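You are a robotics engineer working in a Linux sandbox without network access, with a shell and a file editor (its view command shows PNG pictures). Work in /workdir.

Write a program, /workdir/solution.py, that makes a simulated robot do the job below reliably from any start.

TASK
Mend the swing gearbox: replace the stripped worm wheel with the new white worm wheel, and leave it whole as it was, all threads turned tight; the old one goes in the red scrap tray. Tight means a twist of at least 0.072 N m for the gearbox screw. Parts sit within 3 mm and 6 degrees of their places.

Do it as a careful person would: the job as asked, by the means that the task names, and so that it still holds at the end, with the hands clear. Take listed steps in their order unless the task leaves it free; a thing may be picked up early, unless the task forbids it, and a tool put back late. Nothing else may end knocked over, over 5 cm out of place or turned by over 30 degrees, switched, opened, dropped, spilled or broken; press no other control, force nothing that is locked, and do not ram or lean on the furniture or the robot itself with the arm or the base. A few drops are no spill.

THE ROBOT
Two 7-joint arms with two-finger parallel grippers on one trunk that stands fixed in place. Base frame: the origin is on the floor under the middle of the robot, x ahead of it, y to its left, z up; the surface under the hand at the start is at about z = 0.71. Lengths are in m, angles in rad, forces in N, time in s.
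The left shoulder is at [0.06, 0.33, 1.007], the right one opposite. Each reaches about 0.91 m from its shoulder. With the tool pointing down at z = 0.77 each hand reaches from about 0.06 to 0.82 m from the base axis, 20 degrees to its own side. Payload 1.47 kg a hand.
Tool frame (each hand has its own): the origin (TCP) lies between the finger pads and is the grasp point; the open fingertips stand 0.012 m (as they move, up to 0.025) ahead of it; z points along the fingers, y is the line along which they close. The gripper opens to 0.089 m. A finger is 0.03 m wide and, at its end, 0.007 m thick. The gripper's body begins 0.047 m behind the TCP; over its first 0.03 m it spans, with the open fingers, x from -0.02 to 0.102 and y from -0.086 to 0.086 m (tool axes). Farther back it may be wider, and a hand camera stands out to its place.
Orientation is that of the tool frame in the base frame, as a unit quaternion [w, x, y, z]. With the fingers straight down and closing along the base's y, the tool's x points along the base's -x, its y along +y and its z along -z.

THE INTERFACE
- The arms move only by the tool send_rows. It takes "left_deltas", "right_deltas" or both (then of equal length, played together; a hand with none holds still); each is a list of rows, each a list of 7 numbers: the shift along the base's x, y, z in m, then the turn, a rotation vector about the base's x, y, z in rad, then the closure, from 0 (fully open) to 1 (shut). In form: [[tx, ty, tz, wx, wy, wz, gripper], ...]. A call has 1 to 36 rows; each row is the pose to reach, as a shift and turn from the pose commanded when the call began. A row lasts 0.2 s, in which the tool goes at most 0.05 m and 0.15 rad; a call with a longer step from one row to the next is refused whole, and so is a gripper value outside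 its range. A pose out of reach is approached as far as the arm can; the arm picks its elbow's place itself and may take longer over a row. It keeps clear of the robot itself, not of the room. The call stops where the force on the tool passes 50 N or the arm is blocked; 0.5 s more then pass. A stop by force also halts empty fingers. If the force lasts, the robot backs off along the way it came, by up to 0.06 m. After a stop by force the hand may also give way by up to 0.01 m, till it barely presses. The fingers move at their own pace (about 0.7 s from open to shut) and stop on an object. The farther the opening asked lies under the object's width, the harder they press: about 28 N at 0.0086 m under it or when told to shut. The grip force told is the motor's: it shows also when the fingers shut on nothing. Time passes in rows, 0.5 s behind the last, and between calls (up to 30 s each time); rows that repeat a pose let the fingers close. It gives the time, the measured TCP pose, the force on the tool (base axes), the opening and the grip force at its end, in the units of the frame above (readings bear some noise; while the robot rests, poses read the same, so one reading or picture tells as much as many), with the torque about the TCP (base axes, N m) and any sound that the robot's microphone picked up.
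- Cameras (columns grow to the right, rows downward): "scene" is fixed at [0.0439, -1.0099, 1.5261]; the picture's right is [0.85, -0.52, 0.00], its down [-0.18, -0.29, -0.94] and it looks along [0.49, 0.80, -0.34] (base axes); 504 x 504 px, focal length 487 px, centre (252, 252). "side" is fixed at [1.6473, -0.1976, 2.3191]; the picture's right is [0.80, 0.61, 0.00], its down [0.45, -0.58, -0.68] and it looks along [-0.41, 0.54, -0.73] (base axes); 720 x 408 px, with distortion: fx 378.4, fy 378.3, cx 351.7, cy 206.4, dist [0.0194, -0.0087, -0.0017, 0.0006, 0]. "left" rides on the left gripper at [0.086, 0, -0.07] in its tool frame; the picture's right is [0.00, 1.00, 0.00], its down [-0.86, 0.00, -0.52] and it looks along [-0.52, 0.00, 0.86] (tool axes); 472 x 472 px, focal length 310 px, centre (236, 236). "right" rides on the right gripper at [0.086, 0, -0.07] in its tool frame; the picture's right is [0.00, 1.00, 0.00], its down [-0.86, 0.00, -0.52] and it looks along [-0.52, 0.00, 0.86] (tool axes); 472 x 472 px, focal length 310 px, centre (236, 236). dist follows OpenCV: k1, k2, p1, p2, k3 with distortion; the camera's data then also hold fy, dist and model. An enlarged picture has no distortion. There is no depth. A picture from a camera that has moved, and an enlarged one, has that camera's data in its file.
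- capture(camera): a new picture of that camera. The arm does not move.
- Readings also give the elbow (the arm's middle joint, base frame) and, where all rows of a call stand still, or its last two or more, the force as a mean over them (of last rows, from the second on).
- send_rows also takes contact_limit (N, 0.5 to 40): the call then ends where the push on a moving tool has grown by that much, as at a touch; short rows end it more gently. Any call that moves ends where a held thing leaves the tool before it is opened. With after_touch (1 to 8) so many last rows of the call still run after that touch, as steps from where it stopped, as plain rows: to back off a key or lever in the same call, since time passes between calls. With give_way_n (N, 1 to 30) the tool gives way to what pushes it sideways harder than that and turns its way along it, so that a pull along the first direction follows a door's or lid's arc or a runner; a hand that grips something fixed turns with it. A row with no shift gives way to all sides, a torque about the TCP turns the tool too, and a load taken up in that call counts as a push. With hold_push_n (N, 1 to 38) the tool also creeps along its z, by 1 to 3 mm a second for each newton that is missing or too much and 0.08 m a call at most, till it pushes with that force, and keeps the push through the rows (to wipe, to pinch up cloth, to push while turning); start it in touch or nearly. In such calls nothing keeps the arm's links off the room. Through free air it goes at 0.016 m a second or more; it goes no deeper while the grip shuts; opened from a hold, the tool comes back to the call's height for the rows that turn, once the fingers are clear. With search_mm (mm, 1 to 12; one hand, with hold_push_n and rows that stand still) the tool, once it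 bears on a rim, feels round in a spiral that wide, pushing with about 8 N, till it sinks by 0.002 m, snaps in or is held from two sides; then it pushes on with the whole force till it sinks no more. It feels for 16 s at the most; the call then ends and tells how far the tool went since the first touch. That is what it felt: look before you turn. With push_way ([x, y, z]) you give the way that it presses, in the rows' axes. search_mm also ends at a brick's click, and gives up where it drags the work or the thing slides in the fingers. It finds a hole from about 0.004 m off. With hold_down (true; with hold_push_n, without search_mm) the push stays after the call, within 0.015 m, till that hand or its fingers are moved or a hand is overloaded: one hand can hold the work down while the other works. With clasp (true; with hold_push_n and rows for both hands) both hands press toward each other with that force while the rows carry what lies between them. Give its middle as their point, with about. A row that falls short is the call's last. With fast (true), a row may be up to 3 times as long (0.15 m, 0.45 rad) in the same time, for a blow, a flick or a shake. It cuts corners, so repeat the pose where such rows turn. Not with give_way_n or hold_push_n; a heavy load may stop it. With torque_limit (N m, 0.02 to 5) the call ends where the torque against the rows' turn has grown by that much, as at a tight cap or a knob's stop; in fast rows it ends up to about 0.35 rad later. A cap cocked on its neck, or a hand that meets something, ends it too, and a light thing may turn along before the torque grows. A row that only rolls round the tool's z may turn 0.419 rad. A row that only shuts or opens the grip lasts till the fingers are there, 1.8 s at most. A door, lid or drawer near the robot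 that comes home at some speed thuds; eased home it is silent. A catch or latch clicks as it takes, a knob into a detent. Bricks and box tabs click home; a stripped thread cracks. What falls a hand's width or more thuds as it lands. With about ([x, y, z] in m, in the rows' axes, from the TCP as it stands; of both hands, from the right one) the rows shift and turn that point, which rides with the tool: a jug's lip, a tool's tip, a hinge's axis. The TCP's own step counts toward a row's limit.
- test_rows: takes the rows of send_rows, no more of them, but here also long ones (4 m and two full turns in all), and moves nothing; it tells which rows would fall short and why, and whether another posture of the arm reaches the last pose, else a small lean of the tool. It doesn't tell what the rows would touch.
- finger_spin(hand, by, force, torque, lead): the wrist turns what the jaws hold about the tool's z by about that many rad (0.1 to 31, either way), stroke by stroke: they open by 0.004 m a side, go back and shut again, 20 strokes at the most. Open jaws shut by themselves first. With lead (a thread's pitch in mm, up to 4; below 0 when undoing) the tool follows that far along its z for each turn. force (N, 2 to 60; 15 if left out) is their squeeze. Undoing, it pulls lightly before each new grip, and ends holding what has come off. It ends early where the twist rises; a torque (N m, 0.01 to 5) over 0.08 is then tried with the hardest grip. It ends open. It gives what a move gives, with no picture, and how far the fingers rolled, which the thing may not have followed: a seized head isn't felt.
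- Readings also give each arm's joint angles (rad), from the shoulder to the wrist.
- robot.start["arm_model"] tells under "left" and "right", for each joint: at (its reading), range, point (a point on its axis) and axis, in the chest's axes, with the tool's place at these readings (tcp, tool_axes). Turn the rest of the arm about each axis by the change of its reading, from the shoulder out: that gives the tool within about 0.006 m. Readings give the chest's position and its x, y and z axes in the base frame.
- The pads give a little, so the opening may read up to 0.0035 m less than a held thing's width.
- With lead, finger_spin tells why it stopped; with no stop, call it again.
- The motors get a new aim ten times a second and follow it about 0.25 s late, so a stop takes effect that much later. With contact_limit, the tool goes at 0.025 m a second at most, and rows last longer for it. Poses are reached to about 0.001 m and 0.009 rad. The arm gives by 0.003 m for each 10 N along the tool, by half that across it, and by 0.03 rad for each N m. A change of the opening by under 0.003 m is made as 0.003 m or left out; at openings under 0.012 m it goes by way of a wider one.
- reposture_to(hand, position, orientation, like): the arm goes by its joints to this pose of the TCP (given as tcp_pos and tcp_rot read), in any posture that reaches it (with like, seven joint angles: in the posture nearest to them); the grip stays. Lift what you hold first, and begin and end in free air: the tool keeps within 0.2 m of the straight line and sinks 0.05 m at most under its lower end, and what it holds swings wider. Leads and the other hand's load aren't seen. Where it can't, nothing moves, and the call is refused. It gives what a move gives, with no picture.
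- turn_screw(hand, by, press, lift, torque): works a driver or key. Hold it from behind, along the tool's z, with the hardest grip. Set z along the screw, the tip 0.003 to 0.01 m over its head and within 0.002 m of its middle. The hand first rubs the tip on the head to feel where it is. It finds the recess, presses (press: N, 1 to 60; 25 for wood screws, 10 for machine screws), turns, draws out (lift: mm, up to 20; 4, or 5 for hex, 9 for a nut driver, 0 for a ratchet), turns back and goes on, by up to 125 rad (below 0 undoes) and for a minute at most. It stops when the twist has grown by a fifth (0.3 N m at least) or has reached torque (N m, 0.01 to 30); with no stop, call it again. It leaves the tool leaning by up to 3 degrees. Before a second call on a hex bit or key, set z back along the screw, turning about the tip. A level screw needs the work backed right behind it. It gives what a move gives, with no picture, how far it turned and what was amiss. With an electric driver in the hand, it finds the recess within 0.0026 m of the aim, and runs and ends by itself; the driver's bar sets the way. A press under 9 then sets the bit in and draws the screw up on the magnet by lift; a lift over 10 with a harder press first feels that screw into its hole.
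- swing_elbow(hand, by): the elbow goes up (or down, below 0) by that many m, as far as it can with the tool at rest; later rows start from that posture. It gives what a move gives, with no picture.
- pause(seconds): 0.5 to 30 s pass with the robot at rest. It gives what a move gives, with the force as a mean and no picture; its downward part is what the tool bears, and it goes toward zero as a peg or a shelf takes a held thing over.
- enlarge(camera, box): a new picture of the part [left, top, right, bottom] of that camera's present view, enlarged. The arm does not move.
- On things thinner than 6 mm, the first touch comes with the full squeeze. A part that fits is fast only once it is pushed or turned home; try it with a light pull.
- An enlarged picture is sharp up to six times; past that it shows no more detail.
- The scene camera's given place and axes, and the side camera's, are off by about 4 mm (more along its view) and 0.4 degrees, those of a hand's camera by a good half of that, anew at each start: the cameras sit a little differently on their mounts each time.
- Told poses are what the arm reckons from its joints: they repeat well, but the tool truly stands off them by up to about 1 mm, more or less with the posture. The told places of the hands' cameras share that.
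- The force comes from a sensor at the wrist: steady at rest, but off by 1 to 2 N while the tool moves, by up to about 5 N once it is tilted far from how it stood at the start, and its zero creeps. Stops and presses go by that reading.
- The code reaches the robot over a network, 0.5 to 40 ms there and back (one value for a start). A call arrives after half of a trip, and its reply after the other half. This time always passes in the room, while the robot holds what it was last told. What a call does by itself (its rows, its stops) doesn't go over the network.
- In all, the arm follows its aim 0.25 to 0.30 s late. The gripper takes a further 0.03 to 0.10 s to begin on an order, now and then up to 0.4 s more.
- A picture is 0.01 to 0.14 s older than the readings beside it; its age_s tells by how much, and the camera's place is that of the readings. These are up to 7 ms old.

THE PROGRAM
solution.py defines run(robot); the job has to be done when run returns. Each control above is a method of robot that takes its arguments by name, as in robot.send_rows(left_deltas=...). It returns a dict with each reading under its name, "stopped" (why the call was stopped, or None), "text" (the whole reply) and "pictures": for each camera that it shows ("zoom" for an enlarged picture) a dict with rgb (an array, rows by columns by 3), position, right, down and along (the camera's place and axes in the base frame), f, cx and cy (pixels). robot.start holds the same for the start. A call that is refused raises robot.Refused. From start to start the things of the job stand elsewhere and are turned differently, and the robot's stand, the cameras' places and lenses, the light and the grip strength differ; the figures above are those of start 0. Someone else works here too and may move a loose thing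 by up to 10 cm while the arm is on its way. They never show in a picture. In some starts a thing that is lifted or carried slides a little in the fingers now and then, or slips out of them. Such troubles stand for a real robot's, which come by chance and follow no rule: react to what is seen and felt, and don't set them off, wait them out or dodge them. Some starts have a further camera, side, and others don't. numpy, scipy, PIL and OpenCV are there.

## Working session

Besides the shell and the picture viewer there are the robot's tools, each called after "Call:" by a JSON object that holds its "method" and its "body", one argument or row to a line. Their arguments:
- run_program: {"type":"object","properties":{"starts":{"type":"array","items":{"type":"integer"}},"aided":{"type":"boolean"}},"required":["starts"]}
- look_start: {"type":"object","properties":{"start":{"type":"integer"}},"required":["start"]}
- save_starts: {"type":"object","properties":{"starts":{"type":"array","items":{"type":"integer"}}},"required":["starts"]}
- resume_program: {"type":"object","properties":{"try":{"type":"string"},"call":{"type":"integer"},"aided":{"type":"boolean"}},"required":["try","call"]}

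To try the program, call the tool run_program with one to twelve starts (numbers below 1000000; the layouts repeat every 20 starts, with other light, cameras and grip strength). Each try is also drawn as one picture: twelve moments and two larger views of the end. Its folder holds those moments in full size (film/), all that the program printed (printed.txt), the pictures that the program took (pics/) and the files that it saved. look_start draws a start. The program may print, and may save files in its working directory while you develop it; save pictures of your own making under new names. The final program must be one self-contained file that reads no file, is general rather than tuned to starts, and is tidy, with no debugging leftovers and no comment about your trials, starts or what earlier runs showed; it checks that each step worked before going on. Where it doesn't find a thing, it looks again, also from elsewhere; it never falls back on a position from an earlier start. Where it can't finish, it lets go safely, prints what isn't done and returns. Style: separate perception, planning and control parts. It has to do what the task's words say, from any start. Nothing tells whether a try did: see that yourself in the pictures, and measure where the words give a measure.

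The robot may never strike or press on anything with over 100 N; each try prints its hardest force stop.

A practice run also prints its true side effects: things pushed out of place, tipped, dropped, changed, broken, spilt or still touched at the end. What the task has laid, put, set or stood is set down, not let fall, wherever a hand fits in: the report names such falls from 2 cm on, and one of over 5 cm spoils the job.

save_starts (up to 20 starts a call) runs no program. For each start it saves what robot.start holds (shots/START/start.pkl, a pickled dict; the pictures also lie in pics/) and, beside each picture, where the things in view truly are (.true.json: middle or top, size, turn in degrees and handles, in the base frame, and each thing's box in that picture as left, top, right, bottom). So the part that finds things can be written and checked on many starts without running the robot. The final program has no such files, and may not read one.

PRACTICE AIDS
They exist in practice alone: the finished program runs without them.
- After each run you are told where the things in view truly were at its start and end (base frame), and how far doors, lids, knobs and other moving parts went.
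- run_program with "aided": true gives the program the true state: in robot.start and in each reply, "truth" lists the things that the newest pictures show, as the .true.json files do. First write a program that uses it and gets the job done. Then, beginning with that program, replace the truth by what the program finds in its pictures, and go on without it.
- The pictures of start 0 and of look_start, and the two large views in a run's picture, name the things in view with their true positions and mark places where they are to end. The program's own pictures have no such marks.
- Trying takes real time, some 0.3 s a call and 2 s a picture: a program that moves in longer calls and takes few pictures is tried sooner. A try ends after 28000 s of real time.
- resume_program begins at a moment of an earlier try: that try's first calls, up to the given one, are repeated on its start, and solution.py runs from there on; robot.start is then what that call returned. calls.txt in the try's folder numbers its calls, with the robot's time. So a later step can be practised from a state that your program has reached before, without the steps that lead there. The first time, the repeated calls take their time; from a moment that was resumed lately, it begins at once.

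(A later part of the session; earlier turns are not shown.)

```bash
cd /workdir && head -c 29000 src/b_sight.py
```

```text
# ---------------------------------------------------------------------------------------------
# Perception
# ---------------------------------------------------------------------------------------------

class Camera:
    """What is learnt about one camera: its colour gains, and its mounting error in its own axes."""

    def __init__(self, picture):
        pixels = picture["rgb"].reshape(-1, 3).astype(float)
        pixels = pixels[(pixels[:, 1] > 35) & (pixels.max(axis=1) < 245)]
        grey = np.median(pixels / pixels[:, 1:2], axis=0) * np.median(pixels[:, 1])
        self.gains = np.float32(0.35 / grey)
        self.mount = np.zeros(6)
        self.focal, self.middle = picture["f"], picture["cx"]

    def box_around(self, point, radius):
        """The square of the picture that shows a ball around a point given in the tool's axes."""
        seen = CAMERA_AXES @ (point - CAMERA_PLACE)
        half = int(np.clip(self.focal * radius / seen[2], 40, self.middle))
        column, row = np.clip(self.middle + self.focal * seen[:2] / seen[2], half, 2 * self.middle - half)
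        return [int(column) - half, int(row) - half, int(column) + half, int(row) + half]

    def view(self, picture):
        return View(picture, self.gains, self.mount)

    def calibrate(self, sightings):
        """Fit the mounting error to (view, pattern) pairs of the seated screws; tells whether they agree."""
        def misfit(guess):
            mount, true_places = guess[:6], laid_out(SCREW_LAYOUT, guess[6:8], guess[8])
            errors = [mount[:3] / [0.002, 0.002, 0.0045], mount[3:] / 0.004]
            for view, pattern in sightings:
                mended = View(view.picture, self.gains, mount)
                for seen, true in zip(pattern.places[pattern.visible], true_places[pattern.visible]):
                    errors.append((mended.ground(view.pixel(at(seen, HEAD_TOP)), HEAD_TOP) - true) / 0.0003)
            return np.concatenate(errors)

        first = sightings[0][1]
        fit = least_squares(misfit, [*self.mount, *first.centre, first.axis], x_scale=0.001)
        if fit.cost < 30:
            self.mount = fit.x[:6]
        return fit.cost < 30


class View:
    """A picture together with the place and the axes of the camera that took it."""

    def __init__(self, picture, gains, mount):
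        told = np.array([picture["right"], picture["down"], picture["along"]]).T
        self.picture, self.gains = picture, gains
        self.image = picture["rgb"].astype(np.float32) * gains
        self.eye = np.array(picture["position"]) + told @ mount[:3]
        self.axes = told @ turn(mount[3:])
        self.focal = picture["f"]
        self.middle = np.array([picture["cx"], picture["cy"]]) - 0.5

    def pixel(self, points):
        seen = (points - self.eye) @ self.axes
        return self.middle + self.focal * seen[..., :2] / np.maximum(seen[..., 2:], 1e-6)

    def ray(self, pixel):
        return self.axes @ np.append((np.asarray(pixel) - self.middle) / self.focal, 1)

    def ground(self, pixel, z):
        ray = self.ray(pixel)
        return (self.eye + ray * (z - self.eye[2]) / ray[2])[:2]

    def grain(self, point):
        """The size of one pixel at a point."""
        return length(point - self.eye) / self.focal

    def from_above(self, grid, z):
        """The picture laid on a level plane, and which cells of the grid it covers."""
        levels = np.full((grid.count, grid.count), z)
        pixels = self.pixel(np.dstack([grid.places, levels])).astype(np.float32)
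        image = cv2.remap(self.image, pixels, None, cv2.INTER_LINEAR, borderMode=cv2.BORDER_REPLICATE)
        return image, ((pixels >= 0) & (pixels <= np.array(self.image.shape[1::-1]) - 1)).all(axis=2)


class Grid:
    """A square of cells around a centre; rows run along x and columns along y."""

    def __init__(self, centre, half, step):
        self.centre, self.step = np.asarray(centre)[:2], step
        self.count = 2 * int(half / step) + 1
        self.corner = self.centre - step * (self.count // 2)
        self.places = self.corner + step * np.moveaxis(np.indices((self.count, self.count)), 0, -1)

    def cell(self, xy):
        cell = np.rint((xy - self.corner) / self.step).astype(int).clip(0, self.count - 1)
        return cell[..., 0], cell[..., 1]

    def distances(self, xy):
        return np.linalg.norm(self.places - xy, axis=2)

    def peak(self, scores, near, within):
        """The best place within a distance of a point, and its score."""
        allowed = np.where(self.distances(near) <= within, scores, -np.inf)
        cell = np.unravel_index(np.argmax(allowed), allowed.shape)
        return self.places[cell], float(allowed[cell])


def blur(image, sigma):
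    return cv2.GaussianBlur(np.float32(image), (0, 0), sigma)


def correlate(field, kernel):
    """The real part of the correlation of a complex field with a complex kernel."""
    return sum(cv2.filter2D(np.float32(take(field)), -1, np.float32(take(kernel)),
                            borderType=cv2.BORDER_CONSTANT) for take in (np.real, np.imag))


def colour_mask(image, colour):
    """Which pixels of a balanced image have a colour."""
    red, green, blue = np.moveaxis(blur(image, 1), -1, 0)
    warmth = (red - blue) / (red + blue + 0.03)
    redness = (red - green) / (red + green + 0.03)
    return {
        "white": (np.abs(warmth) < 0.18) & (green > 0.48),
        "grey": np.abs(warmth) < 0.14,
        "yellow": (warmth > 0.14) & (redness < 0.6 * warmth),
        "red": (redness > 0.25) & (redness > 0.8 * warmth),
        "blue": warmth < -0.17,
    }[colour]


def edge_field(view, grid, z):
    """The slopes of the picture on a level plane, scaled so that a clear edge is above 1 in any light."""
    image, covered = view.from_above(grid, z)
    along_x, along_y = np.gradient(blur(image, 1.2), axis=(0, 1))
    slope = (along_x + 1j * along_y) * covered[..., None]
    energy = np.mean(np.abs(slope) ** 2, axis=2)
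    contrast = blur(energy, 2.5) + 3 * np.median(energy[covered] if covered.any() else 0) + 2e-6
    return slope / np.sqrt(contrast)[..., None]


def rim_scores(view, grid, rims, top):
    """For each cell, how well the picture's edges follow the rims of a thing that stands there."""
    away = bearing(grid.centre - view.eye[:2])
    total = 0
    for rim in rims:
        slope = edge_field(view, grid, top - rim.drop)
        cells = rim.radius / grid.step
        rows, columns = np.mgrid[-int(cells) - 3:int(cells) + 4, -int(cells) - 3:int(cells) + 4]
        angle = np.arctan2(columns, rows)
        ring = np.exp(-(np.hypot(rows, columns) - cells) ** 2) * (rim.arc * np.cos(angle - away) >= 0)
        ring /= ring.sum()
        if rim.shade == EITHER:
            total += correlate(np.mean(slope ** 2, axis=2), ring * np.exp(2j * angle))
        else:
            total += correlate(np.mean(slope * np.abs(slope), axis=2), -rim.shade * ring * np.exp(1j * angle))
    return total / len(rims)


def find_part(view, part, near, within, count=1, by_colour=True):
    """The likeliest places of an upright part's top around a point, as (place, score) pairs."""
    grid = Grid(near, within + part.width / 2 + 0.003, max(0.8 * view.grain(near), 0.00018))
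    scores = rim_scores(view, grid, part.rims, near[2])
    if by_colour:
        image = view.from_above(grid, near[2])[0]
        tinted = colour_mask(image, part.colour) | (image[..., 0] > 250 * view.gains[0])
        scores = scores * np.minimum(1, 1.6 * blur(tinted, part.width / 4 / grid.step))
    found = []
    for _ in range(count):
        xy, score = grid.peak(scores, near[:2], within)
        found.append((at(xy, near[2]), score))
        scores = np.where(grid.distances(xy) < part.width, 0, scores)
    return found


@dataclass
class Lying:
    """A part as it has come to rest: its middle, its axis's tilt, and where its top end points."""
    middle: np.ndarray
    tilt: float
    direction: float
    score: float = 0.0

    @property
    def axes(self):
        return turn(self.direction * UP) @ turn([0, self.tilt, 0])


def outline(view, part, lying, step):
    """The edge that a lying part shows on the level plane through its middle, as a kernel."""
    around = np.linspace(0, 2 * np.pi, 24, endpoint=False)
    circles = np.array([np.c_[radius * unit(around).T, 0 * around + height] for height, radius in part.shape.outline])
    rays = lying.middle + circles @ lying.axes.T - view.eye
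    cells = (view.eye + rays * (lying.middle[2] - view.eye[2]) / rays[..., 2:] - lying.middle)[..., 1::-1] / step
    half = int(np.abs(cells).max()) + 4
    mask = np.zeros((6 * half + 3,) * 2, np.uint8)
    for ends in zip(cells, cells[1:]):
        cv2.fillConvexPoly(mask, cv2.convexHull(np.int32(3 * (np.vstack(ends) + half) + 1.5)), 1)
    along_x, along_y = np.gradient(blur(mask, 1.5)[1::3, 1::3])
    slope = along_x + 1j * along_y
    return slope ** 2 / np.sum(np.abs(slope) ** 2)


def find_lying(views, part, near, within, floors=(TABLE, BOARD_TOP), turns=36):
    """The way of lying around a place that best fits a part's outline in all the views."""
    step = max(part.shape.width / 40, *(0.8 * view.grain(near) for view in views))
    grid = Grid(near, within + part.height, step)
    fields = {}

    def fit(guess):
        z = guess.middle[2]
        if z not in fields:
            fields[z] = [np.mean(edge_field(view, grid, z) ** 2, axis=2) for view in views]
        scores = sum(correlate(field, outline(view, part, guess, step)) for view, field in zip(views, fields[z]))
        xy, score = grid.peak(scores / len(views), near[:2], within)
        return Lying(at(xy, z), guess.tilt, guess.direction, score)

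    def best(guesses):
        return max(map(fit, guesses), key=lambda lying: lying.score)

    rough = best(Lying(at(near, floor + part.shape.lowest(tilt)), tilt, 2 * np.pi * k / turns)
                 for floor in floors for tilt in part.shape.tilts for k in range(turns if 0 < tilt < 3 else 1))
    return best(Lying(rough.middle, rough.tilt, rough.direction + aside) for aside in np.linspace(-4, 4, 7) / turns)


def crossing(sightings):
    """The point nearest to the lines of sight, given as (view, a point on the line) pairs."""
    across = [np.eye(3) - np.outer(point - view.eye, point - view.eye) / length(point - view.eye) ** 2
              for view, point in sightings]
    return np.linalg.solve(sum(across), sum(a @ view.eye for a, (view, _) in zip(across, sightings)))


def laid_out(layout, centre, axis):
    return centre + layout @ np.array([unit(axis), unit(axis + np.pi / 2)])


@dataclass
class Pattern:
    """Three screws or screw holes: the pose that fits them, and where and how well each is seen.

    The gearbox's centre is its spindle, and its axis points from there to the motor.
    """
    centre: np.ndarray
    axis: float
    holes: np.ndarray
    places: np.ndarray
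    scores: np.ndarray

    @property
    def visible(self):
        return self.scores > 0.6

    @property
    def count(self):
        return int(np.sum(self.visible))


def find_pattern(view, layout, marks, near, within, axis=None):
    """A layout of three marks, each given as (rims, height), around a place and turned about like axis."""
    grid = Grid(near, within + 0.052, max(0.8 * view.grain(at(near, marks[0][1])), 0.00025))
    play = 0.0008 + grid.step
    levels = {mark: rim_scores(view, grid, *mark) for mark in set(marks)}
    scores = [levels[mark] for mark in marks]
    window = np.ones((2 * int(play / grid.step) + 1,) * 2)
    spread = np.array([cv2.dilate(np.sqrt(level.clip(0, 1)), window) for level in scores])
    centres = Grid(near, within, play).places.reshape(-1, 1, 2)
    swing = np.clip(within / 0.04, 0.3, 0.7)
    angles = np.arange(-np.pi, np.pi, 0.02) if axis is None else axis + np.arange(-swing, swing, 0.02)
    fits = np.array([spread[(range(3), *grid.cell(laid_out(layout, centres, angle)))].sum(axis=1)
                     for angle in angles])
    best_angle, best_centre = np.unravel_index(np.argmax(fits), fits.shape)
    guesses = laid_out(layout, centres[best_centre], angles[best_angle])
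    places, peaks = map(np.array, zip(*(grid.peak(level, guess, 2 * play) for level, guess in zip(scores, guesses))))
    weights = 2000 * peaks.clip(0.05, 1)[:, None] ** 2
    pose = least_squares(lambda p: ((laid_out(layout, p[:2], p[2]) - places) * weights).ravel(),
                         [*centres[best_centre, 0], angles[best_angle]], loss="soft_l1").x
    return Pattern(pose[:2], pose[2], laid_out(layout, pose[:2], pose[2]), places, peaks)


def find_edge(view, centre, distance, facing):
    """The direction in which a level straight edge, a distance from a centre, truly faces, or None."""
    along, across = np.meshgrid(np.arange(-0.02, 0.02, 0.0005), np.arange(-0.003, 0.003, 0.0001))
    middle = centre + at(distance * unit(facing), 0)
    angles, steps = facing + np.arange(-0.15, 0.15, 0.002), []
    for angle in angles:
        band = middle + across[..., None] * at(unit(angle), 0) + along[..., None] * at(unit(angle + np.pi / 2), 0)
        profile = cv2.remap(view.image, np.float32(view.pixel(band)), None, cv2.INTER_LINEAR).mean(axis=(1, 2))
        steps.append(np.sum(np.diff(profile) ** 2))
    return angles[np.argmax(steps)] if max(steps) > 2 * np.median(steps) else None


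def patches(view, grid, z, colour, smallest, largest):
    """The places (n by 2) of each patch of a colour whose area lies between two bounds."""
    image, covered = view.from_above(grid, z)
    mask = np.uint8(colour_mask(image, colour) & covered)
    count, labels = cv2.connectedComponents(cv2.morphologyEx(mask, cv2.MORPH_CLOSE, np.ones((7, 7))))
    areas = np.bincount(labels.ravel()) * grid.step ** 2
    return [grid.places[labels == k] for k in range(1, count) if smallest < areas[k] < largest]


def find_tray(view, near, within):
    """The middle of the red tray, or None."""
    for patch in patches(view, Grid(near, within + 0.08, 0.0015), TABLE + 0.02, "red", 0.007, 0.02):
        middle, sides, _ = cv2.minAreaRect(np.float32(patch))
        if 0.095 < min(sides) and max(sides) < 0.135:
            return np.array(middle)
    return None


@dataclass
class Driver:
    """The screwdriver as it lies: the end of its handle, and the direction to its tip."""
    butt: np.ndarray
    direction: float

    def lies_like(self, other):
        return length(self.butt - other.butt) < 0.009 and abs(wrap(self.direction - other.direction)) < 0.07


def find_driver(view, near, within):
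    """The screwdriver, known by the two blue ends of its handle, or None."""
    blue = patches(view, Grid(near, within + 0.1, 0.0007), DRIVER_AXIS + 0.004, "blue", 1.5e-4, 1e-3)
    for neck in blue:
        for cap in blue:
            span = neck.mean(axis=0) - cap.mean(axis=0)
            if not 0.068 < length(span) < 0.092:
                continue
            axes = np.array([unit(bearing(span)), unit(bearing(span) + np.pi / 2)])
            (neck_low, neck_high), (cap_low, cap_high) = (
                np.percentile(patch @ axes.T, [1, 99], axis=0) for patch in (neck, cap))
            if neck_high[0] - neck_low[0] > cap_high[0] - cap_low[0]:
                butt = np.array([cap_low[0], (cap_low[1] + cap_high[1]) / 2]) @ axes
                return Driver(butt, bearing((neck_low + neck_high) / 2 @ axes - butt))
    return None


def find_tip(view, near):
    """The pixel of the driver's tip, or None: where its shaft, rising from the picture's foot, ends."""
    half = round(SHAFT_RADIUS / view.grain(near))
    downward, across = np.abs(np.gradient(np.log(blur(view.image.mean(axis=2), 1.5) + 0.03)))
    sides = np.sqrt(np.roll(across, half, axis=1) * np.roll(across, -half, axis=1))
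    stretch = cv2.blur(sides, (1, 2 * half + 1))
    ending = np.roll(stretch, -half, axis=0) - np.roll(stretch, half, axis=0)
    scores = np.sqrt(ending.clip(0) * cv2.blur(downward, (2 * half - 1, 1)))
    rows, columns = np.indices(scores.shape)
    expected = view.pixel(near)
    scores[np.hypot(columns - expected[0], rows - expected[1]) > 4 * half] = 0
    row, column = np.unravel_index(np.argmax(scores), scores.shape)
    return np.array([column, row]) if scores[row, column] > 0.012 else None


def clutter(view, grid):
    """For each cell, 1 where the bench shows colour or edges, 0 where it is bare, between if unseen."""
    image, covered = view.from_above(grid, TABLE)
    edges = np.hypot(*np.gradient(np.log(blur(image.mean(axis=2), 0.7) + 0.05))) > 0.08
    return np.where(covered, edges | ~colour_mask(image, "grey"), 0.15)
```

```bash
cd /workdir && cat src/c_plan.py src/d_control.py
```

```text
# ---------------------------------------------------------------------------------------------
# Planning
# ---------------------------------------------------------------------------------------------

ROLL_RANGE = 2.45
HALF_STROKE = 2.25
STROKE_RISE = PITCH * HALF_STROKE / np.pi
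HOVER = 0.08
CRUISE = TABLE + 0.2
TIP_CRUISE = SPINDLE_TOP + 0.012
LOOKOUT = TABLE + 0.32
RESTS = {"left": np.array([0.33, 0.45, 1.0]), "right": np.array([0.33, -0.42, 1.0])}
WORK_AREAS = {"left": np.array([0.55, 0.15]), "right": np.array([0.52, -0.17])}


def azimuth(side, xy):
    return bearing(np.asarray(xy)[:2] - SHOULDERS[side])


def stretch(side, xy):
    return np.linalg.norm(np.asarray(xy)[..., :2] - SHOULDERS[side], axis=-1)


def reach(z):
    """How far from its shoulder a hand that points down gets at a height."""
    return np.sqrt(0.715 ** 2 - (z - 0.746) ** 2)


def nearest_heading(side, xy, wish):
    """The heading nearest to a wish that the wrist can take at a place."""
    return azimuth(side, xy) + np.clip(wrap(wish - azimuth(side, xy)), -ROLL_RANGE, ROLL_RANGE)


def within_reach(side, xy, z):
    """The place nearest to xy that the hand can take at a height."""
    distance = np.clip(stretch(side, xy), 0.28, reach(z) - 0.005)
    return at(SHOULDERS[side] + distance * unit(azimuth(side, xy)), z)


def lookouts(side, near):
    """High poses from which to search around a place, the most promising first."""
    ahead = azimuth(side, near)
    for shift, wish in (([0, 0], np.pi), ([0, 0], ahead + 1.3), ([0, 0], ahead - 1.3),
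                        ([0, 0.15], np.pi), ([0, -0.15], np.pi), ([-0.12, 0], ahead)):
        place = within_reach(side, near + shift + 0.04 * unit(wish), LOOKOUT)
        yield place, nearest_heading(side, place, wish)


def surroundings(xy, distance, rings=1):
    """A place, and then rings of places around it that lie about a distance apart."""
    return [xy] + [xy + ring * distance * unit(k * np.pi / 3 / ring)
                   for ring in range(1, rings + 1) for k in range(6 * ring)]


def square_heading(gearbox, wish):
    """The heading nearest to a wish that is square to the cover's edges."""
    return wish + wrap(4 * (gearbox.axis - wish)) / 4


def work_heading(gearbox):
    """A square heading with the camera on the side away from the shoulder."""
    return square_heading(gearbox, azimuth("right", gearbox.centre) + 0.75)


def screw_heading(gearbox, screw):
    """A heading at which both fingers pass by the cover's boss on their way to a screw."""
    ahead = azimuth("right", gearbox.holes[screw])
    return ahead + wrap(2 * (bearing(gearbox.holes[screw] - gearbox.centre) - ahead)) / 2


def cover_heading(gearbox, cover):
    """A heading square to the loose cover's edges that suits the wrist there and on the gearbox."""
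    fits = work_heading(gearbox) - gearbox.axis + np.array([0, -1, 1, 2]) * np.pi / 2
    return next(cover.axis + fit for fit in fits
                if all(abs(wrap(pose.axis + fit - azimuth("right", pose.centre))) < ROLL_RANGE - 0.1
                       for pose in (gearbox, cover)))


def inspection_place(centre, heading, z):
    """Where the hand stands for its camera to look almost straight down on a place at a height."""
    return within_reach("right", centre - 0.048 * unit(heading), max(z + 0.138, CRUISE - 0.03))


def board_axes(driver):
    """The directions along the driver as it lies on its board, and across to the board's back."""
    aside = unit(driver.direction + np.pi / 2)
    return np.array([unit(driver.direction), aside * np.sign(aside[0])])


def parking_spot(grid, clutter_map, gearbox, driver, taken, room, sides):
    """A bare spot of the bench in front of the work, near the gearbox and in reach of the sides.

    taken lists (place, room) for the spots given out before.
    """
    def motor_distance(places):
        offset = places - gearbox.centre
        along = np.clip(offset @ unit(gearbox.axis), 0, 0.11)
        return np.linalg.norm(offset - along[..., None] * unit(gearbox.axis), axis=-1)

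    def board_distance(places):
        offset = (places - driver.butt) @ board_axes(driver).T - [0.105, 0.048]
        return np.linalg.norm((np.abs(offset) - [0.115, 0.08]).clip(0), axis=-1)

    size = 2 * int((room + 0.025) / grid.step) + 1
    cost = grid.distances(gearbox.centre) + 2 * cv2.blur(np.float32(clutter_map), (size, size))
    ahead = grid.places[..., 0] - driver.butt[0]
    allowed = (ahead > -0.22) & (ahead < 0.04) & (grid.places[..., 0] > 0.22)
    allowed &= (motor_distance(grid.places) > 0.135) & (board_distance(grid.places) > room + 0.015)
    allowed &= motor_distance(grid.places + 0.1 * unit(work_heading(gearbox))) > 0.07
    for side in sides:
        forward, distance = grid.places[..., 0] - SHOULDERS[side][0], stretch(side, grid.places)
        allowed &= (distance > 0.3) & (distance < 0.66) & (forward > 0.45 * distance)
    for place, other_room in taken:
        allowed &= grid.distances(place) > room + other_room + 0.035
    if not allowed.any():
        raise Unfinished("there is no room on the bench to put the parts down")
    return grid.places[allowed][np.argmin(cost[allowed])]


@dataclass
class HoldDown:
    """A way for the left hand to press on the cover from one side, with its fingers shut."""
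    side: float
    heading: float
    lean: np.ndarray
    press: np.ndarray

    def backed_off(self, outward, upward):
        return self.press + at(outward * unit(self.side), upward)


def hold_downs(gearbox):
    """Ways to hold the gearbox down that pass by the motor's body, the handiest first."""
    for offset in np.radians([35, 50, 25, 70, 90, -55, -70, 110, -90]):
        side = gearbox.axis % (2 * np.pi) + offset
        lean = lean_towards(side, np.radians(60))
        for roll in (np.pi / 2, -np.pi / 2):
            heading = nearest_heading("left", gearbox.centre, side + roll)
            fingertip = at(gearbox.centre + 0.028 * unit(side), PLATE_TOP + 0.006)
            if abs(wrap(heading - side - roll)) < 0.2:
                yield HoldDown(side, heading, lean, fingertip - FINGERTIP * tool_axes(heading, lean)[:, 2])


def driver_pose(tip_goal, tip, heading):
    """The place and the lean that bring the driver's tip (tool axes) to a goal, upright if in reach."""
    short = stretch("right", tip_goal) - (reach(tip_goal[2] + tip[2]) - 0.003)
    lean = lean_towards(azimuth("right", tip_goal) + np.pi, max(0, short) / 0.43)
    return tip_goal - tool_axes(heading, lean) @ tip, lean


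def handle_pose(driver, along=0.022, reverse=False):
    """The place and the heading at which the right hand grips the lying driver by its handle."""
    place = at(driver.butt + along * unit(driver.direction), DRIVER_AXIS + 0.013)
    return place, nearest_heading("right", place, driver.direction + np.pi * reverse)


def is_reversed(driver):
    """Whether the wrist can only take the lying driver with the camera toward its butt."""
    return abs(wrap(driver.direction - azimuth("right", driver.butt))) > ROLL_RANGE - 0.2


def board_spot(driver):
    """A bare place on the board, behind the driver's cradle."""
    return driver.butt + [0.1, 0.035] @ board_axes(driver)


def rack_place(driver):
    """Where on the board the middle of the screw rack is to be expected."""
    return driver.butt + [0.152, 0.093] @ board_axes(driver)


def handover_place(driver):
    """Where the driver's neck is while it passes from hand to hand: well within the bench's edges."""
    return at([min(driver.butt[0] - 0.02, 0.52), driver.butt[1] + 0.08], TABLE + 0.29)


def crosswise_pose(neck):
    """The place and the lean at which the right hand holds the driver upright by its side."""
    lean = np.array([np.pi / 2 - DRIVER_SLOPE, 0, 0])
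    return neck + 0.068 * UP + turn(lean) @ (0.0125 * UP), lean


# ---------------------------------------------------------------------------------------------
# Control
# ---------------------------------------------------------------------------------------------

class Arm:
    """One arm with its gripper and camera.

    The pose that it is meant to have is a place (aim), a heading, a lean and the fingers' gap.
    Rows count from the pose that the robot holds as commanded; origin is the reckoning of that.
    level is how much too high the robot tells the hand's places, and hang is how far the foot of
    what the hand holds lies under the grasp point.
    """

    def __init__(self, robot, side):
        self.robot, self.side = robot, side
        self.camera = Camera(robot.start["pictures"][side])
        self.level = self.hang = self.heading = 0.0
        self.read(robot.start)
        self.gap = min(self.opening + 0.0005, FULL_GAP)
        self.unloaded = self.force
        self.sync()

    def read(self, reply):
        self.reply = reply
        w, x, y, z = reply[self.side + "_tcp_rot"]
        self.place = reply[self.side + "_tcp_pos"] - self.level * UP
        self.axes = Rotation.from_quat([x, y, z, w]).as_matrix()
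        self.force = np.array(reply.get(self.side + "_mean force", reply[self.side + "_ft_force"]))
        self.twist = reply[self.side + "_torque"][2]
        self.opening = reply[self.side + "_opening"]
        self.roll = reply[self.side + "_joint angles"][6]

    def measured(self):
        """The place, heading and lean as read; the wrist's roll tells which way round it stands."""
        pivot = np.cross(-UP, self.axes[:, 2])
        lean = pivot / max(length(pivot), 1e-9) * np.arctan2(length(pivot), -self.axes[2, 2])
        near = self.heading
        if length(lean) < 0.3:
            near = azimuth(self.side, self.place) + (self.roll if self.side == "left" else -self.roll)
        return self.place, near + wrap(bearing((turn(-lean) @ self.axes)[:, 0]) - near), lean

    def sync(self):
        self.aim, self.heading, self.lean = self.origin = self.measured()

    def pose(self, place=None, heading=None, lean=None, gap=None):
        """A pose that is like the present one wherever nothing else is given."""
        return (self.aim if place is None else np.array(place, float),
                self.heading if heading is None else heading,
                self.lean if lean is None else np.array(lean, float),
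                self.gap if gap is None else gap)

    def interpolate(self, route, step):
        """Cut a route into poses that lie one row apart."""
        last, poses = self.origin, []
        for place, heading, lean, gap in route:
            shift, roll, tilt = length(place - last[0]), abs(heading - last[1]), length(lean - last[2])
            only_rolls = shift < 0.003 and tilt < 0.01 and length(lean) < 0.01
            count = int(np.ceil(max(1, shift / step, (tilt + roll) / (0.41 if only_rolls else 0.14))))
            for k in range(1, count + 1):
                poses.append((*(a + (b - a) * k / count for a, b in zip(last, (place, heading, lean))), gap))
            last = (place, heading, lean)
        return poses

    def rows(self, poses):
        """Poses as the robot takes them, with each turn continuing the one before."""
        start, spin, rows = tool_axes(*self.origin[1:]), np.zeros(3), []
        for place, heading, lean, gap in poses:
            short = Rotation.from_matrix(tool_axes(heading, lean) @ start.T).as_rotvec()
            long = short * (1 - 2 * np.pi / max(length(short), 1e-9))
            spin = short if length(short - spin) < length(long - spin) else long
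            closure = np.clip(1 - gap / FULL_GAP, 0, 1)
            rows.append([float(value) for value in (*(place - self.origin[0]), *spin, closure)])
        return {self.side + "_deltas": rows}

    def can_follow(self, route):
        return "short" not in self.robot.test_rows(**self.rows(route))["text"]

    def follow(self, route, step=0.04, steady=False, **options):
        """Go along a route; returns why the robot stopped early, if it did.

        Unless steady is set, the hand's readings in free air correct the reckoning.
        """
        poses = self.interpolate(route, step)
        for first in range(0, len(poses), 36):
            batch = poses[first:first + 36]
            self.read(self.robot.send_rows(**self.rows(batch), **options))
            self.aim, self.heading, self.lean, self.gap = batch[-1]
            stopped = self.reply["stopped"]
            if stopped:
                self.sync()
                if "left the tool" in stopped:
                    raise Slipped(f"what the {self.side} hand held has slipped from it")
                if not options:
                    raise Unfinished(f"the {self.side} arm {stopped}")
                return stopped
            if "out of reach" in self.reply["text"]:
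                self.sync()
                if length(self.aim - batch[-1][0]) > 0.004:
                    raise Unfinished(f"the {self.side} arm does not reach {batch[-1][0].round(3)}")
            else:
                loaded = steady or length(self.force) > 3.5
                trust = 0 if loaded else 0.3 if length(self.place - self.aim) < 0.002 else 1
                self.origin = tuple(a + trust * (b - a) for a, b in zip(batch[-1], self.measured()))
        return None

    def move(self, place=None, heading=None, lean=None, gap=None, dwell=0, step=0.04, **options):
        return self.follow([self.pose(place, heading, lean, gap)] * (1 + dwell), step, **options)

    def rise(self, z, step=0.04):
        self.move(at(self.aim, max(z, self.aim[2])), step=step)

    def stay(self, count, **options):
        """Send rows that stand still."""
        self.read(self.robot.send_rows(**self.rows([(*self.origin, self.gap)] * count), **options))
        if self.reply["stopped"] or options:
            self.sync()

    def grip(self, gap):
        self.gap = gap
        self.stay(3)

    def touch(self, goal, force, slow=0.011):
        """Go straight toward a goal, the last stretch slowly, till the hand is pushed back.

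        Tells whether it was.
        """
        start, heading, lean, _ = self.pose()
        distance = max(length(goal - start), 1e-6)
        way = (goal - start) / distance
        route = [self.pose(goal - short * way) for short in np.arange(0, min(slow, distance), 0.0015)[::-1]]
        stopped = self.follow(route, contact_limit=force)
        if stopped and "on the row's line" in stopped:
            self.origin = (start + way * ((self.place - start) @ way), heading, lean)
            self.aim, self.heading, self.lean = self.origin
        return bool(stopped)

    def feel_down(self, z, force, play, borne=True):
        """Lower what the hand holds to a height at which it is borne, or which it only passes.

        Where it catches more than play above, the hand tries a little to one side after the other.
        Tells whether it got there.
        """
        caught, places = np.inf, []
        while True:
            self.touch(at(self.aim, z - 0.004 * borne), force, slow=np.inf)
            if self.place[2] < z + play:
                return self.place[2] > z - 0.003
            if self.place[2] < caught - 0.0015:
                caught, places = self.place[2], surroundings(self.aim[:2], 0.00095, rings=2)[1:]
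            if not places:
                return False
            free = self.aim[2] + 0.0015
            self.follow([self.pose(at(self.aim, free)), *[self.pose(at(places.pop(0), free))] * 2], steady=True)

    def bear(self, way, force):
        """Shift in small steps till the hand bears on something with a force."""
        for _ in range(5):
            if (self.unloaded - self.force) @ way < force:
                self.move(self.aim + 0.0004 * way, steady=True)

    def feel_top(self, top, heading):
        """Bring the shut fingers down on a thing's top; returns how much higher it is felt."""
        self.travel(top + (FINGERTIP + 0.012) * UP, heading, gap=0)
        if not self.touch(top + (FINGERTIP - 0.008) * UP, 2, slow=0.016):
            raise Missing("the fingers did not meet what they felt for")
        return self.place[2] - FINGERTIP - top[2]

    def press(self, force, sound):
        """Press down step by step, giving way sideways, till a sound comes or the push is that hard."""
        for _ in range(45):
            if sound in self.reply["text"] or -self.pull > force:
                break
            self.move(self.aim + at(0.0001 * self.force, -0.001), steady=True)
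        self.move(self.place + 0.004 * UP, step=0.004, steady=True)

    def draw_up(self, distance, force, step):
        """Pull upward step by step; tells whether the hand rose that far before it took that force."""
        start = self.place[2]
        for _ in range(30):
            self.move(self.aim + step * UP, steady=True)
            if self.place[2] > start + distance or self.pull > force:
                break
        return self.place[2] > start + distance

    @property
    def pull(self):
        """How hard the hand is drawn down, as against its last stop in free air."""
        return self.unloaded[2] - self.force[2]

    def travel(self, place, heading, height=CRUISE, gap=None):
        """Go up to a height, across, and down to a pose with the fingers pointing down."""
        upright = np.zeros(3)
        start, over = at(self.aim, max(height, self.aim[2])), at(place, max(height, place[2]))
        route = [self.pose(start, lean=upright)]
        meanwhile = 0.14 * length(over - start) / 0.04
        partway = heading - np.clip(heading - self.heading, -meanwhile, meanwhile)
        if abs(partway - self.heading) > 0.3:
            route.append(self.pose(start, partway, upright, gap))
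        route += [self.pose(over, heading, upright, gap), self.pose(place, heading, upright, gap)]
        self.follow(route)
        self.unloaded = self.force

    def rest(self):
        """Go out of the way and take up the plain posture, with the wrist in the middle of its range."""
        place = RESTS[self.side]
        heading = azimuth(self.side, place)
        self.rise(CRUISE)
        self.move(place, np.clip(self.heading, heading - 1.5, heading + 1.5), np.zeros(3))
        x, y, z, w = Rotation.from_matrix(tool_axes(heading)).as_quat()
        plain = [-heading if self.side == "left" else heading, 0, 0, 2, 0, 1.3, 0]
        self.read(self.robot.reposture_to(hand=self.side, position=place.tolist(),
                                          orientation=[w, x, y, z], like=plain))
        self.sync()

    def holds(self, width):
        return self.gap == 0 and abs(self.opening - width) < 0.0025

    def turn_screw(self, **options):
        self.read(self.robot.turn_screw(hand=self.side, **options))
        self.sync()
        return self.reply["stopped"] or ""

    def look(self, point=None, radius=None):
        """A view from the hand's camera, enlarged around a point if one is given."""
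        if point is None:
            picture = self.robot.capture(camera=self.side)["pictures"][self.side]
        else:
            box = self.camera.box_around((point - self.place) @ self.axes, radius)
            picture = self.robot.enlarge(camera=self.side, box=box)["pictures"]["zoom"]
        return self.camera.view({**picture, "position": picture["position"] - self.level * UP})
```

```bash
cd /workdir && sed -n 1,430p src/e_job.py
```

```text
# ---------------------------------------------------------------------------------------------
# Keeping track of the things on the bench
# ---------------------------------------------------------------------------------------------

@dataclass
class Standing:
    """A loose part: its top, the heading to grip it with, and whether its height is made sure of."""
    top: np.ndarray
    heading: float
    gauged: bool = False


class Scout:
    """Takes the hands' cameras round the bench and keeps what they have shown.

    A part that is not among the loose ones sits on the spindle. lifts tells for each screw in the
    gearbox how far it stands over its seat; racked names the screws that stand in the rack. cradle
    is how the screwdriver lies in its place on the board, and driver is how it was last seen.
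    """

    def __init__(self, left, right):
        self.left, self.right = left, right
        self.gearbox = self.cradle = self.driver = self.bench = None
        self.lifts = {0: 0.0, 1: 0.0, 2: 0.0}
        self.racked = set()
        self.loose = {}
        self.spots = {}
        self.blocked = []

    def search(self, arm, name, near, recognise):
        """Look around a place from one lookout after the other till recognise(view) finds a thing."""
        for place, heading in lookouts(arm.side, near[:2]):
            arm.travel(place, heading)
            found = recognise(arm.look())
            if found is not None:
                return found
        raise Missing(f"the {name} is not to be seen")

    def search_gearbox(self, near):
        def recognise(view):
            for top, _ in find_part(view, KNOB, at(near, KNOB.seat + KNOB.height), 0.3, count=4):
                close = self.right.look(at(top, HEAD_TOP), 0.075)
                top, score = find_part(close, KNOB, top, 0.008)[0]
                if score > 0.6 and find_pattern(close, SCREW_LAYOUT, self.marks(), top[:2], 0.006).count >= 2:
                    return top[:2]
            return None

        centre = self.search(self.right, "gearbox", near, recognise)
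        for side in (1.2, 0.5, -0.5, -1.2):
            seen = self.sight_gearbox(centre, None, 0.012, azimuth("right", centre) + side)[1]
            if seen.count == 3:
                return seen
        raise Missing("the gearbox's three screws are not to be seen")

    def search_part(self, arm, part, near):
        others = [standing.top for other, standing in self.loose.items() if other is not part]

        def recognise(view):
            seen = [find_part(arm.look(top, 0.04), part, top, 0.008)[0]
                    for top, _ in find_part(view, part, near, 0.22, count=3)
                    if all(length(top[:2] - other[:2]) > 0.02 for other in others)]
            top, score = max(seen, key=lambda sighting: sighting[1], default=(None, 0))
            return top if score > 0.8 else None

        return self.search(arm, part.name, near, recognise)

    def search_driver(self, near):
        return self.search(self.right, "screwdriver", near, lambda view: find_driver(view, near, 0.3))

    def search_tray(self, near):
        return self.search(self.left, "tray", near, lambda view: find_tray(view, near, 0.3))

    def survey(self):
        """Find what the job needs, calibrate the right camera, and choose where to put parts down."""
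        arm = self.right
        self.gearbox = self.search_gearbox(WORK_AREAS["right"])
        heading = square_heading(self.gearbox, azimuth("right", self.gearbox.centre) + np.pi / 2)
        arm.level += arm.feel_top(at(self.gearbox.centre, KNOB.seat + KNOB.height), heading)
        arm.stay(1)
        arm.sync()
        if not arm.camera.calibrate([self.inspect(heading), self.inspect(heading - np.pi)]):
            raise Unfinished("two views of the gearbox do not agree")

        self.driver = self.search_driver(WORK_AREAS["right"])
        self.cradle = self.locate_driver()
        on_board = at(board_spot(self.cradle), BOARD_TOP + NEW_WHEEL.height)
        self.loose[NEW_WHEEL] = Standing(self.search_part(arm, NEW_WHEEL, on_board), np.pi)

        front = np.array([self.cradle.butt[0] - 0.1, self.gearbox.centre[1]])
        place = within_reach("right", front - [0.04, 0], LOOKOUT)
        arm.travel(place, nearest_heading("right", place, np.pi), gap=0)
        grid = Grid(front, 0.3, 0.003)
        self.bench = grid, clutter(arm.look(), grid)

        self.inspect()
        for part in (OLD_WHEEL, COVER, COLLAR, KNOB, NEW_WHEEL):
            self.choose_spot(part)

    def choose_spot(self, part):
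        def room(thing):
            return 0.055 if thing is COVER else 0.02

        taken = [(spot, room(other)) for other, spot in self.spots.items() if other is not part]
        taken += [(spot, 0.04) for spot in self.blocked]
        sides = ("left", "right") if part is OLD_WHEEL else ("right",)
        self.spots[part] = parking_spot(*self.bench, self.gearbox, self.cradle, taken, room(part), sides)

    def marks(self):
        """What there is to see at each of the gearbox's three screw holes, and at what height."""
        hole = (THREADED_HOLE, HOUSING_TOP) if COVER in self.loose else (PLAIN_HOLE, PLATE_TOP)
        return [(SCREW.rims, HEAD_TOP + self.lifts[screw]) if screw in self.lifts else hole for screw in range(3)]

    def sight(self, layout, marks, near, within, axis, heading):
        """Look straight down on a place for a pattern; returns view and pattern."""
        arm = self.right
        arm.travel(inspection_place(near[:2], heading, near[2]), heading)
        view = arm.look(near, within + 0.05)
        return view, find_pattern(view, layout, marks, near[:2], within, axis)

    def sight_gearbox(self, near, axis, within, heading):
        return self.sight(SCREW_LAYOUT, self.marks(), at(near, PLATE_TOP), within, axis, heading)

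    def inspect(self, heading=None):
        """Take the gearbox's place anew, looking round for it if it is gone; returns view and pattern."""
        known = self.gearbox
        heading = work_heading(known) if heading is None else heading
        view, seen = self.sight_gearbox(known.centre, known.axis, 0.012, heading)
        for guess in surroundings(known.centre, 0.08) if seen.count < 2 else ():
            seen = self.sight_gearbox(guess, known.axis, 0.05, heading)[1]
            if seen.count == 3:
                view, seen = self.sight_gearbox(seen.centre, seen.axis, 0.012, heading)
                break
        if seen.count < 2:
            raise Unfinished("the gearbox is not to be seen")
        self.gearbox = seen
        return view, seen

    def inspect_rack(self):
        """The screw rack as it is now, and the heading to work at it with."""
        marks = [(SCREW.rims, BOARD_TOP + SCREW.height) if screw in self.racked else (PLAIN_HOLE, RACK_TOP)
                 for screw in range(3)]
        near, axis = at(rack_place(self.cradle), RACK_TOP), self.cradle.direction
        for aside, within in ((0, 0.014), (1, 0.014), (-1, 0.014), (0, 0.06)):
            heading = nearest_heading("right", near, axis + aside)
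            seen = self.sight(RACK_LAYOUT, marks, near, within, axis, heading)[1]
            if seen.count == 3 or aside and seen.count == 2:
                return seen, heading
        raise Missing("the screw rack is not to be seen")

    def inspect_cover(self):
        """The loose cover's pose, by its three screw holes."""
        plate = self.loose[COVER].top + (PLATE - COVER.height) * UP
        for aside in (0, 1.2, -1.2):
            heading = nearest_heading("right", plate, self.loose[COVER].heading + aside)
            seen = self.sight(SCREW_LAYOUT, [(PLAIN_HOLE, plate[2])] * 3, plate, 0.005, None, heading)[1]
            if seen.count == 3:
                return seen
        raise Missing("the cover's screw holes are not to be seen")

    def hover(self, arm, part, top, aside=0.0):
        """Look at a part from above its top or from beside that; returns view, top and score."""
        heading = nearest_heading(arm.side, top, self.loose[part].heading)
        across = unit(heading + np.pi / 2)
        place = at(top[:2] - aside * across * np.sign(across @ unit(azimuth(arm.side, top))), top[2] + HOVER)
        arm.travel(place, heading, CRUISE if length(top[:2] - arm.aim[:2]) > 0.07 else 0, part.open_gap)
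        view = arm.look(top, 0.035)
        return (view, *find_part(view, part, top, 0.018)[0])

    def locate(self, arm, part):
        """Take the place of a loose part anew, and leave the hand hovering over it."""
        known = self.loose[part]
        for _ in range(5):
            view, top, score = self.hover(arm, part, known.top)
            if score > 0.8 and known.gauged and length(top - known.top) < 0.009:
                known.top = top
                return known
            if score > 0.8:
                side_view, side_top, score = self.hover(arm, part, top, aside=0.06)
                top = crossing([(view, top), (side_view, side_top)])
            known.gauged = score > 0.8 and -0.005 < top[2] - part.height - TABLE < 0.03
            known.top = top if known.gauged else self.search_part(arm, part, known.top)
        raise Missing(f"the {part.name} is not to be seen from close by")

    def locate_driver(self):
        """Take the lying driver's place anew, and leave the right hand hovering over its handle."""
        for _ in range(4):
            known = self.driver
            reverse = is_reversed(known)
            place, heading = handle_pose(known, 0.022 + 0.06 * reverse, reverse)
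            self.right.travel(within_reach("right", place, place[2] + 0.13), heading, gap=0.052)
            seen = find_driver(self.right.look(), known.butt, 0.15)
            self.driver = seen or self.search_driver(known.butt)
            if seen and length(seen.butt - known.butt) < 0.01:
                return seen
        raise Missing("the screwdriver is not to be seen from close by")


# ---------------------------------------------------------------------------------------------
# Handling the parts
# ---------------------------------------------------------------------------------------------

SNAP_WAY = 0.0015


class Fitter:
    """Takes parts off the spindle, stands them on the bench, and puts them on the spindle.

    fits tells for each part the hand's heading, from the gearbox's axis, with which it goes on.
    """

    def __init__(self, scout):
        self.scout, self.left, self.right = scout, scout.left, scout.right
        self.fits = {}
        self.carried = None

    def grasp(self, arm, part, top, heading):
        """From above a part, go down around it and grip it."""
        grasp = top + (FINGERTIP - part.depth) * UP
        arm.move(top + (FINGERTIP + 0.012) * UP, heading, np.zeros(3), part.open_gap)
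        if arm.touch(grasp, 4) and arm.place[2] > grasp[2] + 0.003:
            raise Unfinished(f"the fingers met something beside the {part.name}")
        arm.grip(0)
        if not arm.holds(part.width):
            arm.grip(part.open_gap)
            raise Missing(f"the fingers did not find the {part.name}")
        arm.hang = arm.place[2] - top[2] + part.height

    def grasp_on_spindle(self, part, heading):
        arm, gearbox = self.right, self.scout.gearbox
        top = at(gearbox.centre, part.seat + part.height)
        arm.travel(at(top, SPINDLE_TOP + FINGERTIP + 0.035), heading, gap=part.open_gap)
        self.grasp(arm, part, top, heading)
        self.fits[part] = arm.measured()[1] - gearbox.axis

    def check_hold(self, part):
        """Make sure that a part is in the right hand and has not slid in it."""
        arm = self.right
        top = arm.place + (FINGERTIP - part.depth) * arm.axes[:, 2]
        seen, score = find_part(arm.look(top, 0.025), part, top, 0.008, by_colour=False)[0]
        if not arm.holds(part.width):
            raise Slipped(f"the {part.name} is not in the hand")
        if score > 0.7 and length(seen - top) > 0.0025:
            raise Unfinished(f"the {part.name} has slid in the fingers")

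    def pull_knob(self):
        """Pull the knob loose with the right hand while the left one holds the gearbox down."""
        left, right = self.left, self.right
        for hold in hold_downs(self.scout.gearbox):
            route = [left.pose(hold.backed_off(*distances), hold.heading, hold.lean, 0)
                     for distances in ((0.1, 0.17), (0.03, 0.03), (0, 0.01))]
            halfway = left.pose((left.aim + route[0][0]) / 2, (left.heading + hold.heading) / 2, hold.lean / 2, 0)
            if left.can_follow([halfway, *route, left.pose(hold.backed_off(0, -0.008), hold.heading, hold.lean)]):
                break
        else:
            raise Unfinished("the left hand cannot get to the gearbox to hold it down")
        self.grasp_on_spindle(KNOB, nearest_heading("right", hold.press, hold.side + np.pi))
        try:
            left.follow(route)
            if not left.touch(hold.backed_off(0, -0.01), 5):
                raise Unfinished("the left hand does not bear on the gearbox")
            left.stay(7, hold_push_n=24, push_way=[0, 0, -1], hold_down=True)
            seated = right.aim
            if not right.draw_up(0.005, 36, 0.002):
                right.move(seated)
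                raise Unfinished("the knob does not come off")
        except Unfinished:
            right.grip(KNOB.open_gap)
            raise
        finally:
            left.follow(route[::-1])
            left.rest()

    def lift_off(self, part):
        """Draw the part in the right hand up off the spindle; one that is held back is left on it."""
        arm, start = self.right, self.right.aim
        if arm.touch(start + 0.012 * UP, 15) or arm.pull > 2.5:
            arm.move(start, step=0.002)
            arm.grip(part.open_gap)
            raise Unfinished(f"the {part.name} does not come off")
        arm.rise(part.clear, step=0.012)
        if not arm.holds(part.width):
            raise Slipped(f"the {part.name} has slipped from the hand")
        self.scout.loose[part] = Standing(at(arm.aim, TABLE + part.height), arm.heading)
        self.carried = arm, part

    def take_off(self, part):
        self.scout.inspect()
        if part is KNOB:
            self.pull_knob()
        else:
            self.grasp_on_spindle(part, work_heading(self.scout.gearbox))
        self.lift_off(part)

    def pick_up(self, arm, part):
        standing = self.scout.locate(arm, part)
        if part is COVER:
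            cover = self.scout.inspect_cover()
            standing.heading = cover_heading(self.scout.gearbox, cover)
            self.fits[part] = standing.heading - cover.axis
            self.scout.locate(arm, part)
        self.grasp(arm, part, standing.top, nearest_heading(arm.side, standing.top, standing.heading))
        if part in self.fits:
            self.fits[part] += wrap(arm.measured()[1] - standing.heading)
        self.carried = arm, part
        arm.rise(arm.aim[2] + 0.025, step=0.01)

    def fetch(self, arm, part):
        """Get a part into the hand; if it is not where it was thought, it is next sought elsewhere."""
        scout = self.scout
        if self.carried == (arm, part):
            return
        if part in scout.loose:
            self.pick_up(arm, part)
            return
        try:
            self.take_off(part)
        except Missing:
            scout.loose[part] = Standing(at(scout.gearbox.centre, TABLE + part.height), arm.heading)
            raise

    def set_down(self, xy, floor):
        """Stand the carried part on the bench or in the tray, and see that it stands there."""
        arm, part = self.carried
        z = floor + part.hang
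        arm.travel(at(xy, z + 0.045), nearest_heading(arm.side, xy, arm.heading), part.clear)
        if arm.touch(at(xy, z - 0.005), 3) and arm.place[2] > z + 0.012:
            self.scout.blocked.append(xy)
            self.scout.choose_spot(part)
            raise Unfinished(f"something is in the way of the {part.name}")
        standing = self.scout.loose[part] = Standing(at(xy, floor + part.height), arm.measured()[1])
        arm.grip(part.open_gap)
        self.carried = None
        arm.rise(standing.top[2] + HOVER)
        top, score = find_part(arm.look(standing.top, 0.035), part, standing.top, 0.014)[0]
        if score < 0.8:
            raise Unfinished(f"the {part.name} does not stand where it was put")
        standing.top, standing.gauged = top, True

    def park(self):
        """Stand the carried part, if there is one, on its spot of the bench."""
        if self.carried:
            arm, part = self.carried
            if arm.holds(part.width):
                self.set_down(self.scout.spots[part], TABLE)
            else:
                self.scout.loose[part] = Standing(at(arm.aim, TABLE + part.height), arm.heading)
                self.carried = None

    def square_cover(self):
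        """Turn the cover, held just over the housing, till its edge is in line with the screw holes."""
        arm = self.right
        facing = square_heading(self.scout.gearbox, arm.heading)
        for _ in range(3):
            foot = arm.place - COVER.hang * UP
            seen = find_edge(arm.look(foot + at(PLATE_EDGE * unit(facing), 0), 0.03), foot, PLATE_EDGE, facing)
            if seen is None or abs(facing - seen) < 0.004:
                return
            arm.move(heading=arm.heading + facing - seen, dwell=2, steady=True)

    def put_on(self, part):
        """Bring the carried part to its seat on the spindle; the hand still holds it afterwards."""
        arm, scout = self.right, self.scout
        gearbox = scout.inspect()[1]
        heading = nearest_heading("right", gearbox.centre, gearbox.axis + self.fits[part]) if part in self.fits else None
        arm.move(at(gearbox.centre, part.clear), heading)
        self.check_hold(part)
        arm.move(at(gearbox.centre, SPINDLE_TOP + 0.004 + part.hang), dwell=1)
        del scout.loose[part]
        self.carried = None
        seat = part.seat + arm.hang
        if part is COVER and arm.feel_down(seat + 0.008, 4, 0.002, borne=False):
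            self.square_cover()
            arm.bear(at(-unit(gearbox.axis), 0), 1.5)
        if not arm.feel_down(seat + SNAP_WAY * (part is KNOB), 4, 0.0012 if part is COVER else 0.0025):
            self.lift_off(part)
            raise Unfinished(f"the {part.name} does not go down to its seat")

    def release(self, part):
        self.right.grip(part.open_gap)
        self.right.rise(CRUISE)

    def remove(self, part):
        self.fetch(self.right, part)
        self.park()

    def mount(self, part):
        self.fetch(self.right, part)
        self.put_on(part)
        self.release(part)

    def mount_cover(self):
        """Put the cover on; see that its holes lie over the threaded ones, and feel that it lies flat."""
        self.mount(COVER)
        housing = self.scout.gearbox
        heading = work_heading(housing)
        seen = self.scout.sight_gearbox(housing.centre, housing.axis, 0.005, heading)[1]
        corner = at(min(laid_out(MOTOR_CORNERS, housing.centre, housing.axis), key=partial(stretch, "right")), PLATE_TOP)
        if (seen.count < 3 or abs(wrap(seen.axis - housing.axis)) > 0.025
                or self.right.feel_top(corner, nearest_heading("right", corner, housing.axis + np.pi / 2)) > 0.001):
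            self.grasp_on_spindle(COVER, heading)
            self.lift_off(COVER)
            raise Unfinished("the cover does not sit true on the housing")

    def mount_knob(self):
        """Set the knob on the spindle, press on it till it snaps home, and try it with a light pull."""
        arm = self.right
        if KNOB in self.scout.loose:
            self.mount(KNOB)
        gearbox = self.scout.inspect()[1]
        arm.feel_top(at(gearbox.centre, KNOB.seat + KNOB.height), work_heading(gearbox))
        arm.press(40, "snap")
        self.grasp_on_spindle(KNOB, arm.heading)
        seated = arm.aim
        fast = not arm.draw_up(0.003, 3, 0.0007)
        arm.move(seated, steady=True)
        self.release(KNOB)
        if not fast:
            raise Unfinished("the knob does not snap home")

    def scrap(self, part):
        """Bring a loose part to the tray with the left hand."""
        self.right.rest()
        tray = self.scout.search_tray(WORK_AREAS["left"])
        self.scout.loose[part].heading = np.pi
        self.fetch(self.left, part)
        self.left.rise(part.clear)
        self.set_down(self.scout.search_tray(tray), TRAY_FLOOR)
        if length(self.scout.search_tray(tray) - self.scout.loose[part].top[:2]) > 0.035:
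            raise Unfinished(f"the {part.name} is not in the tray")
```

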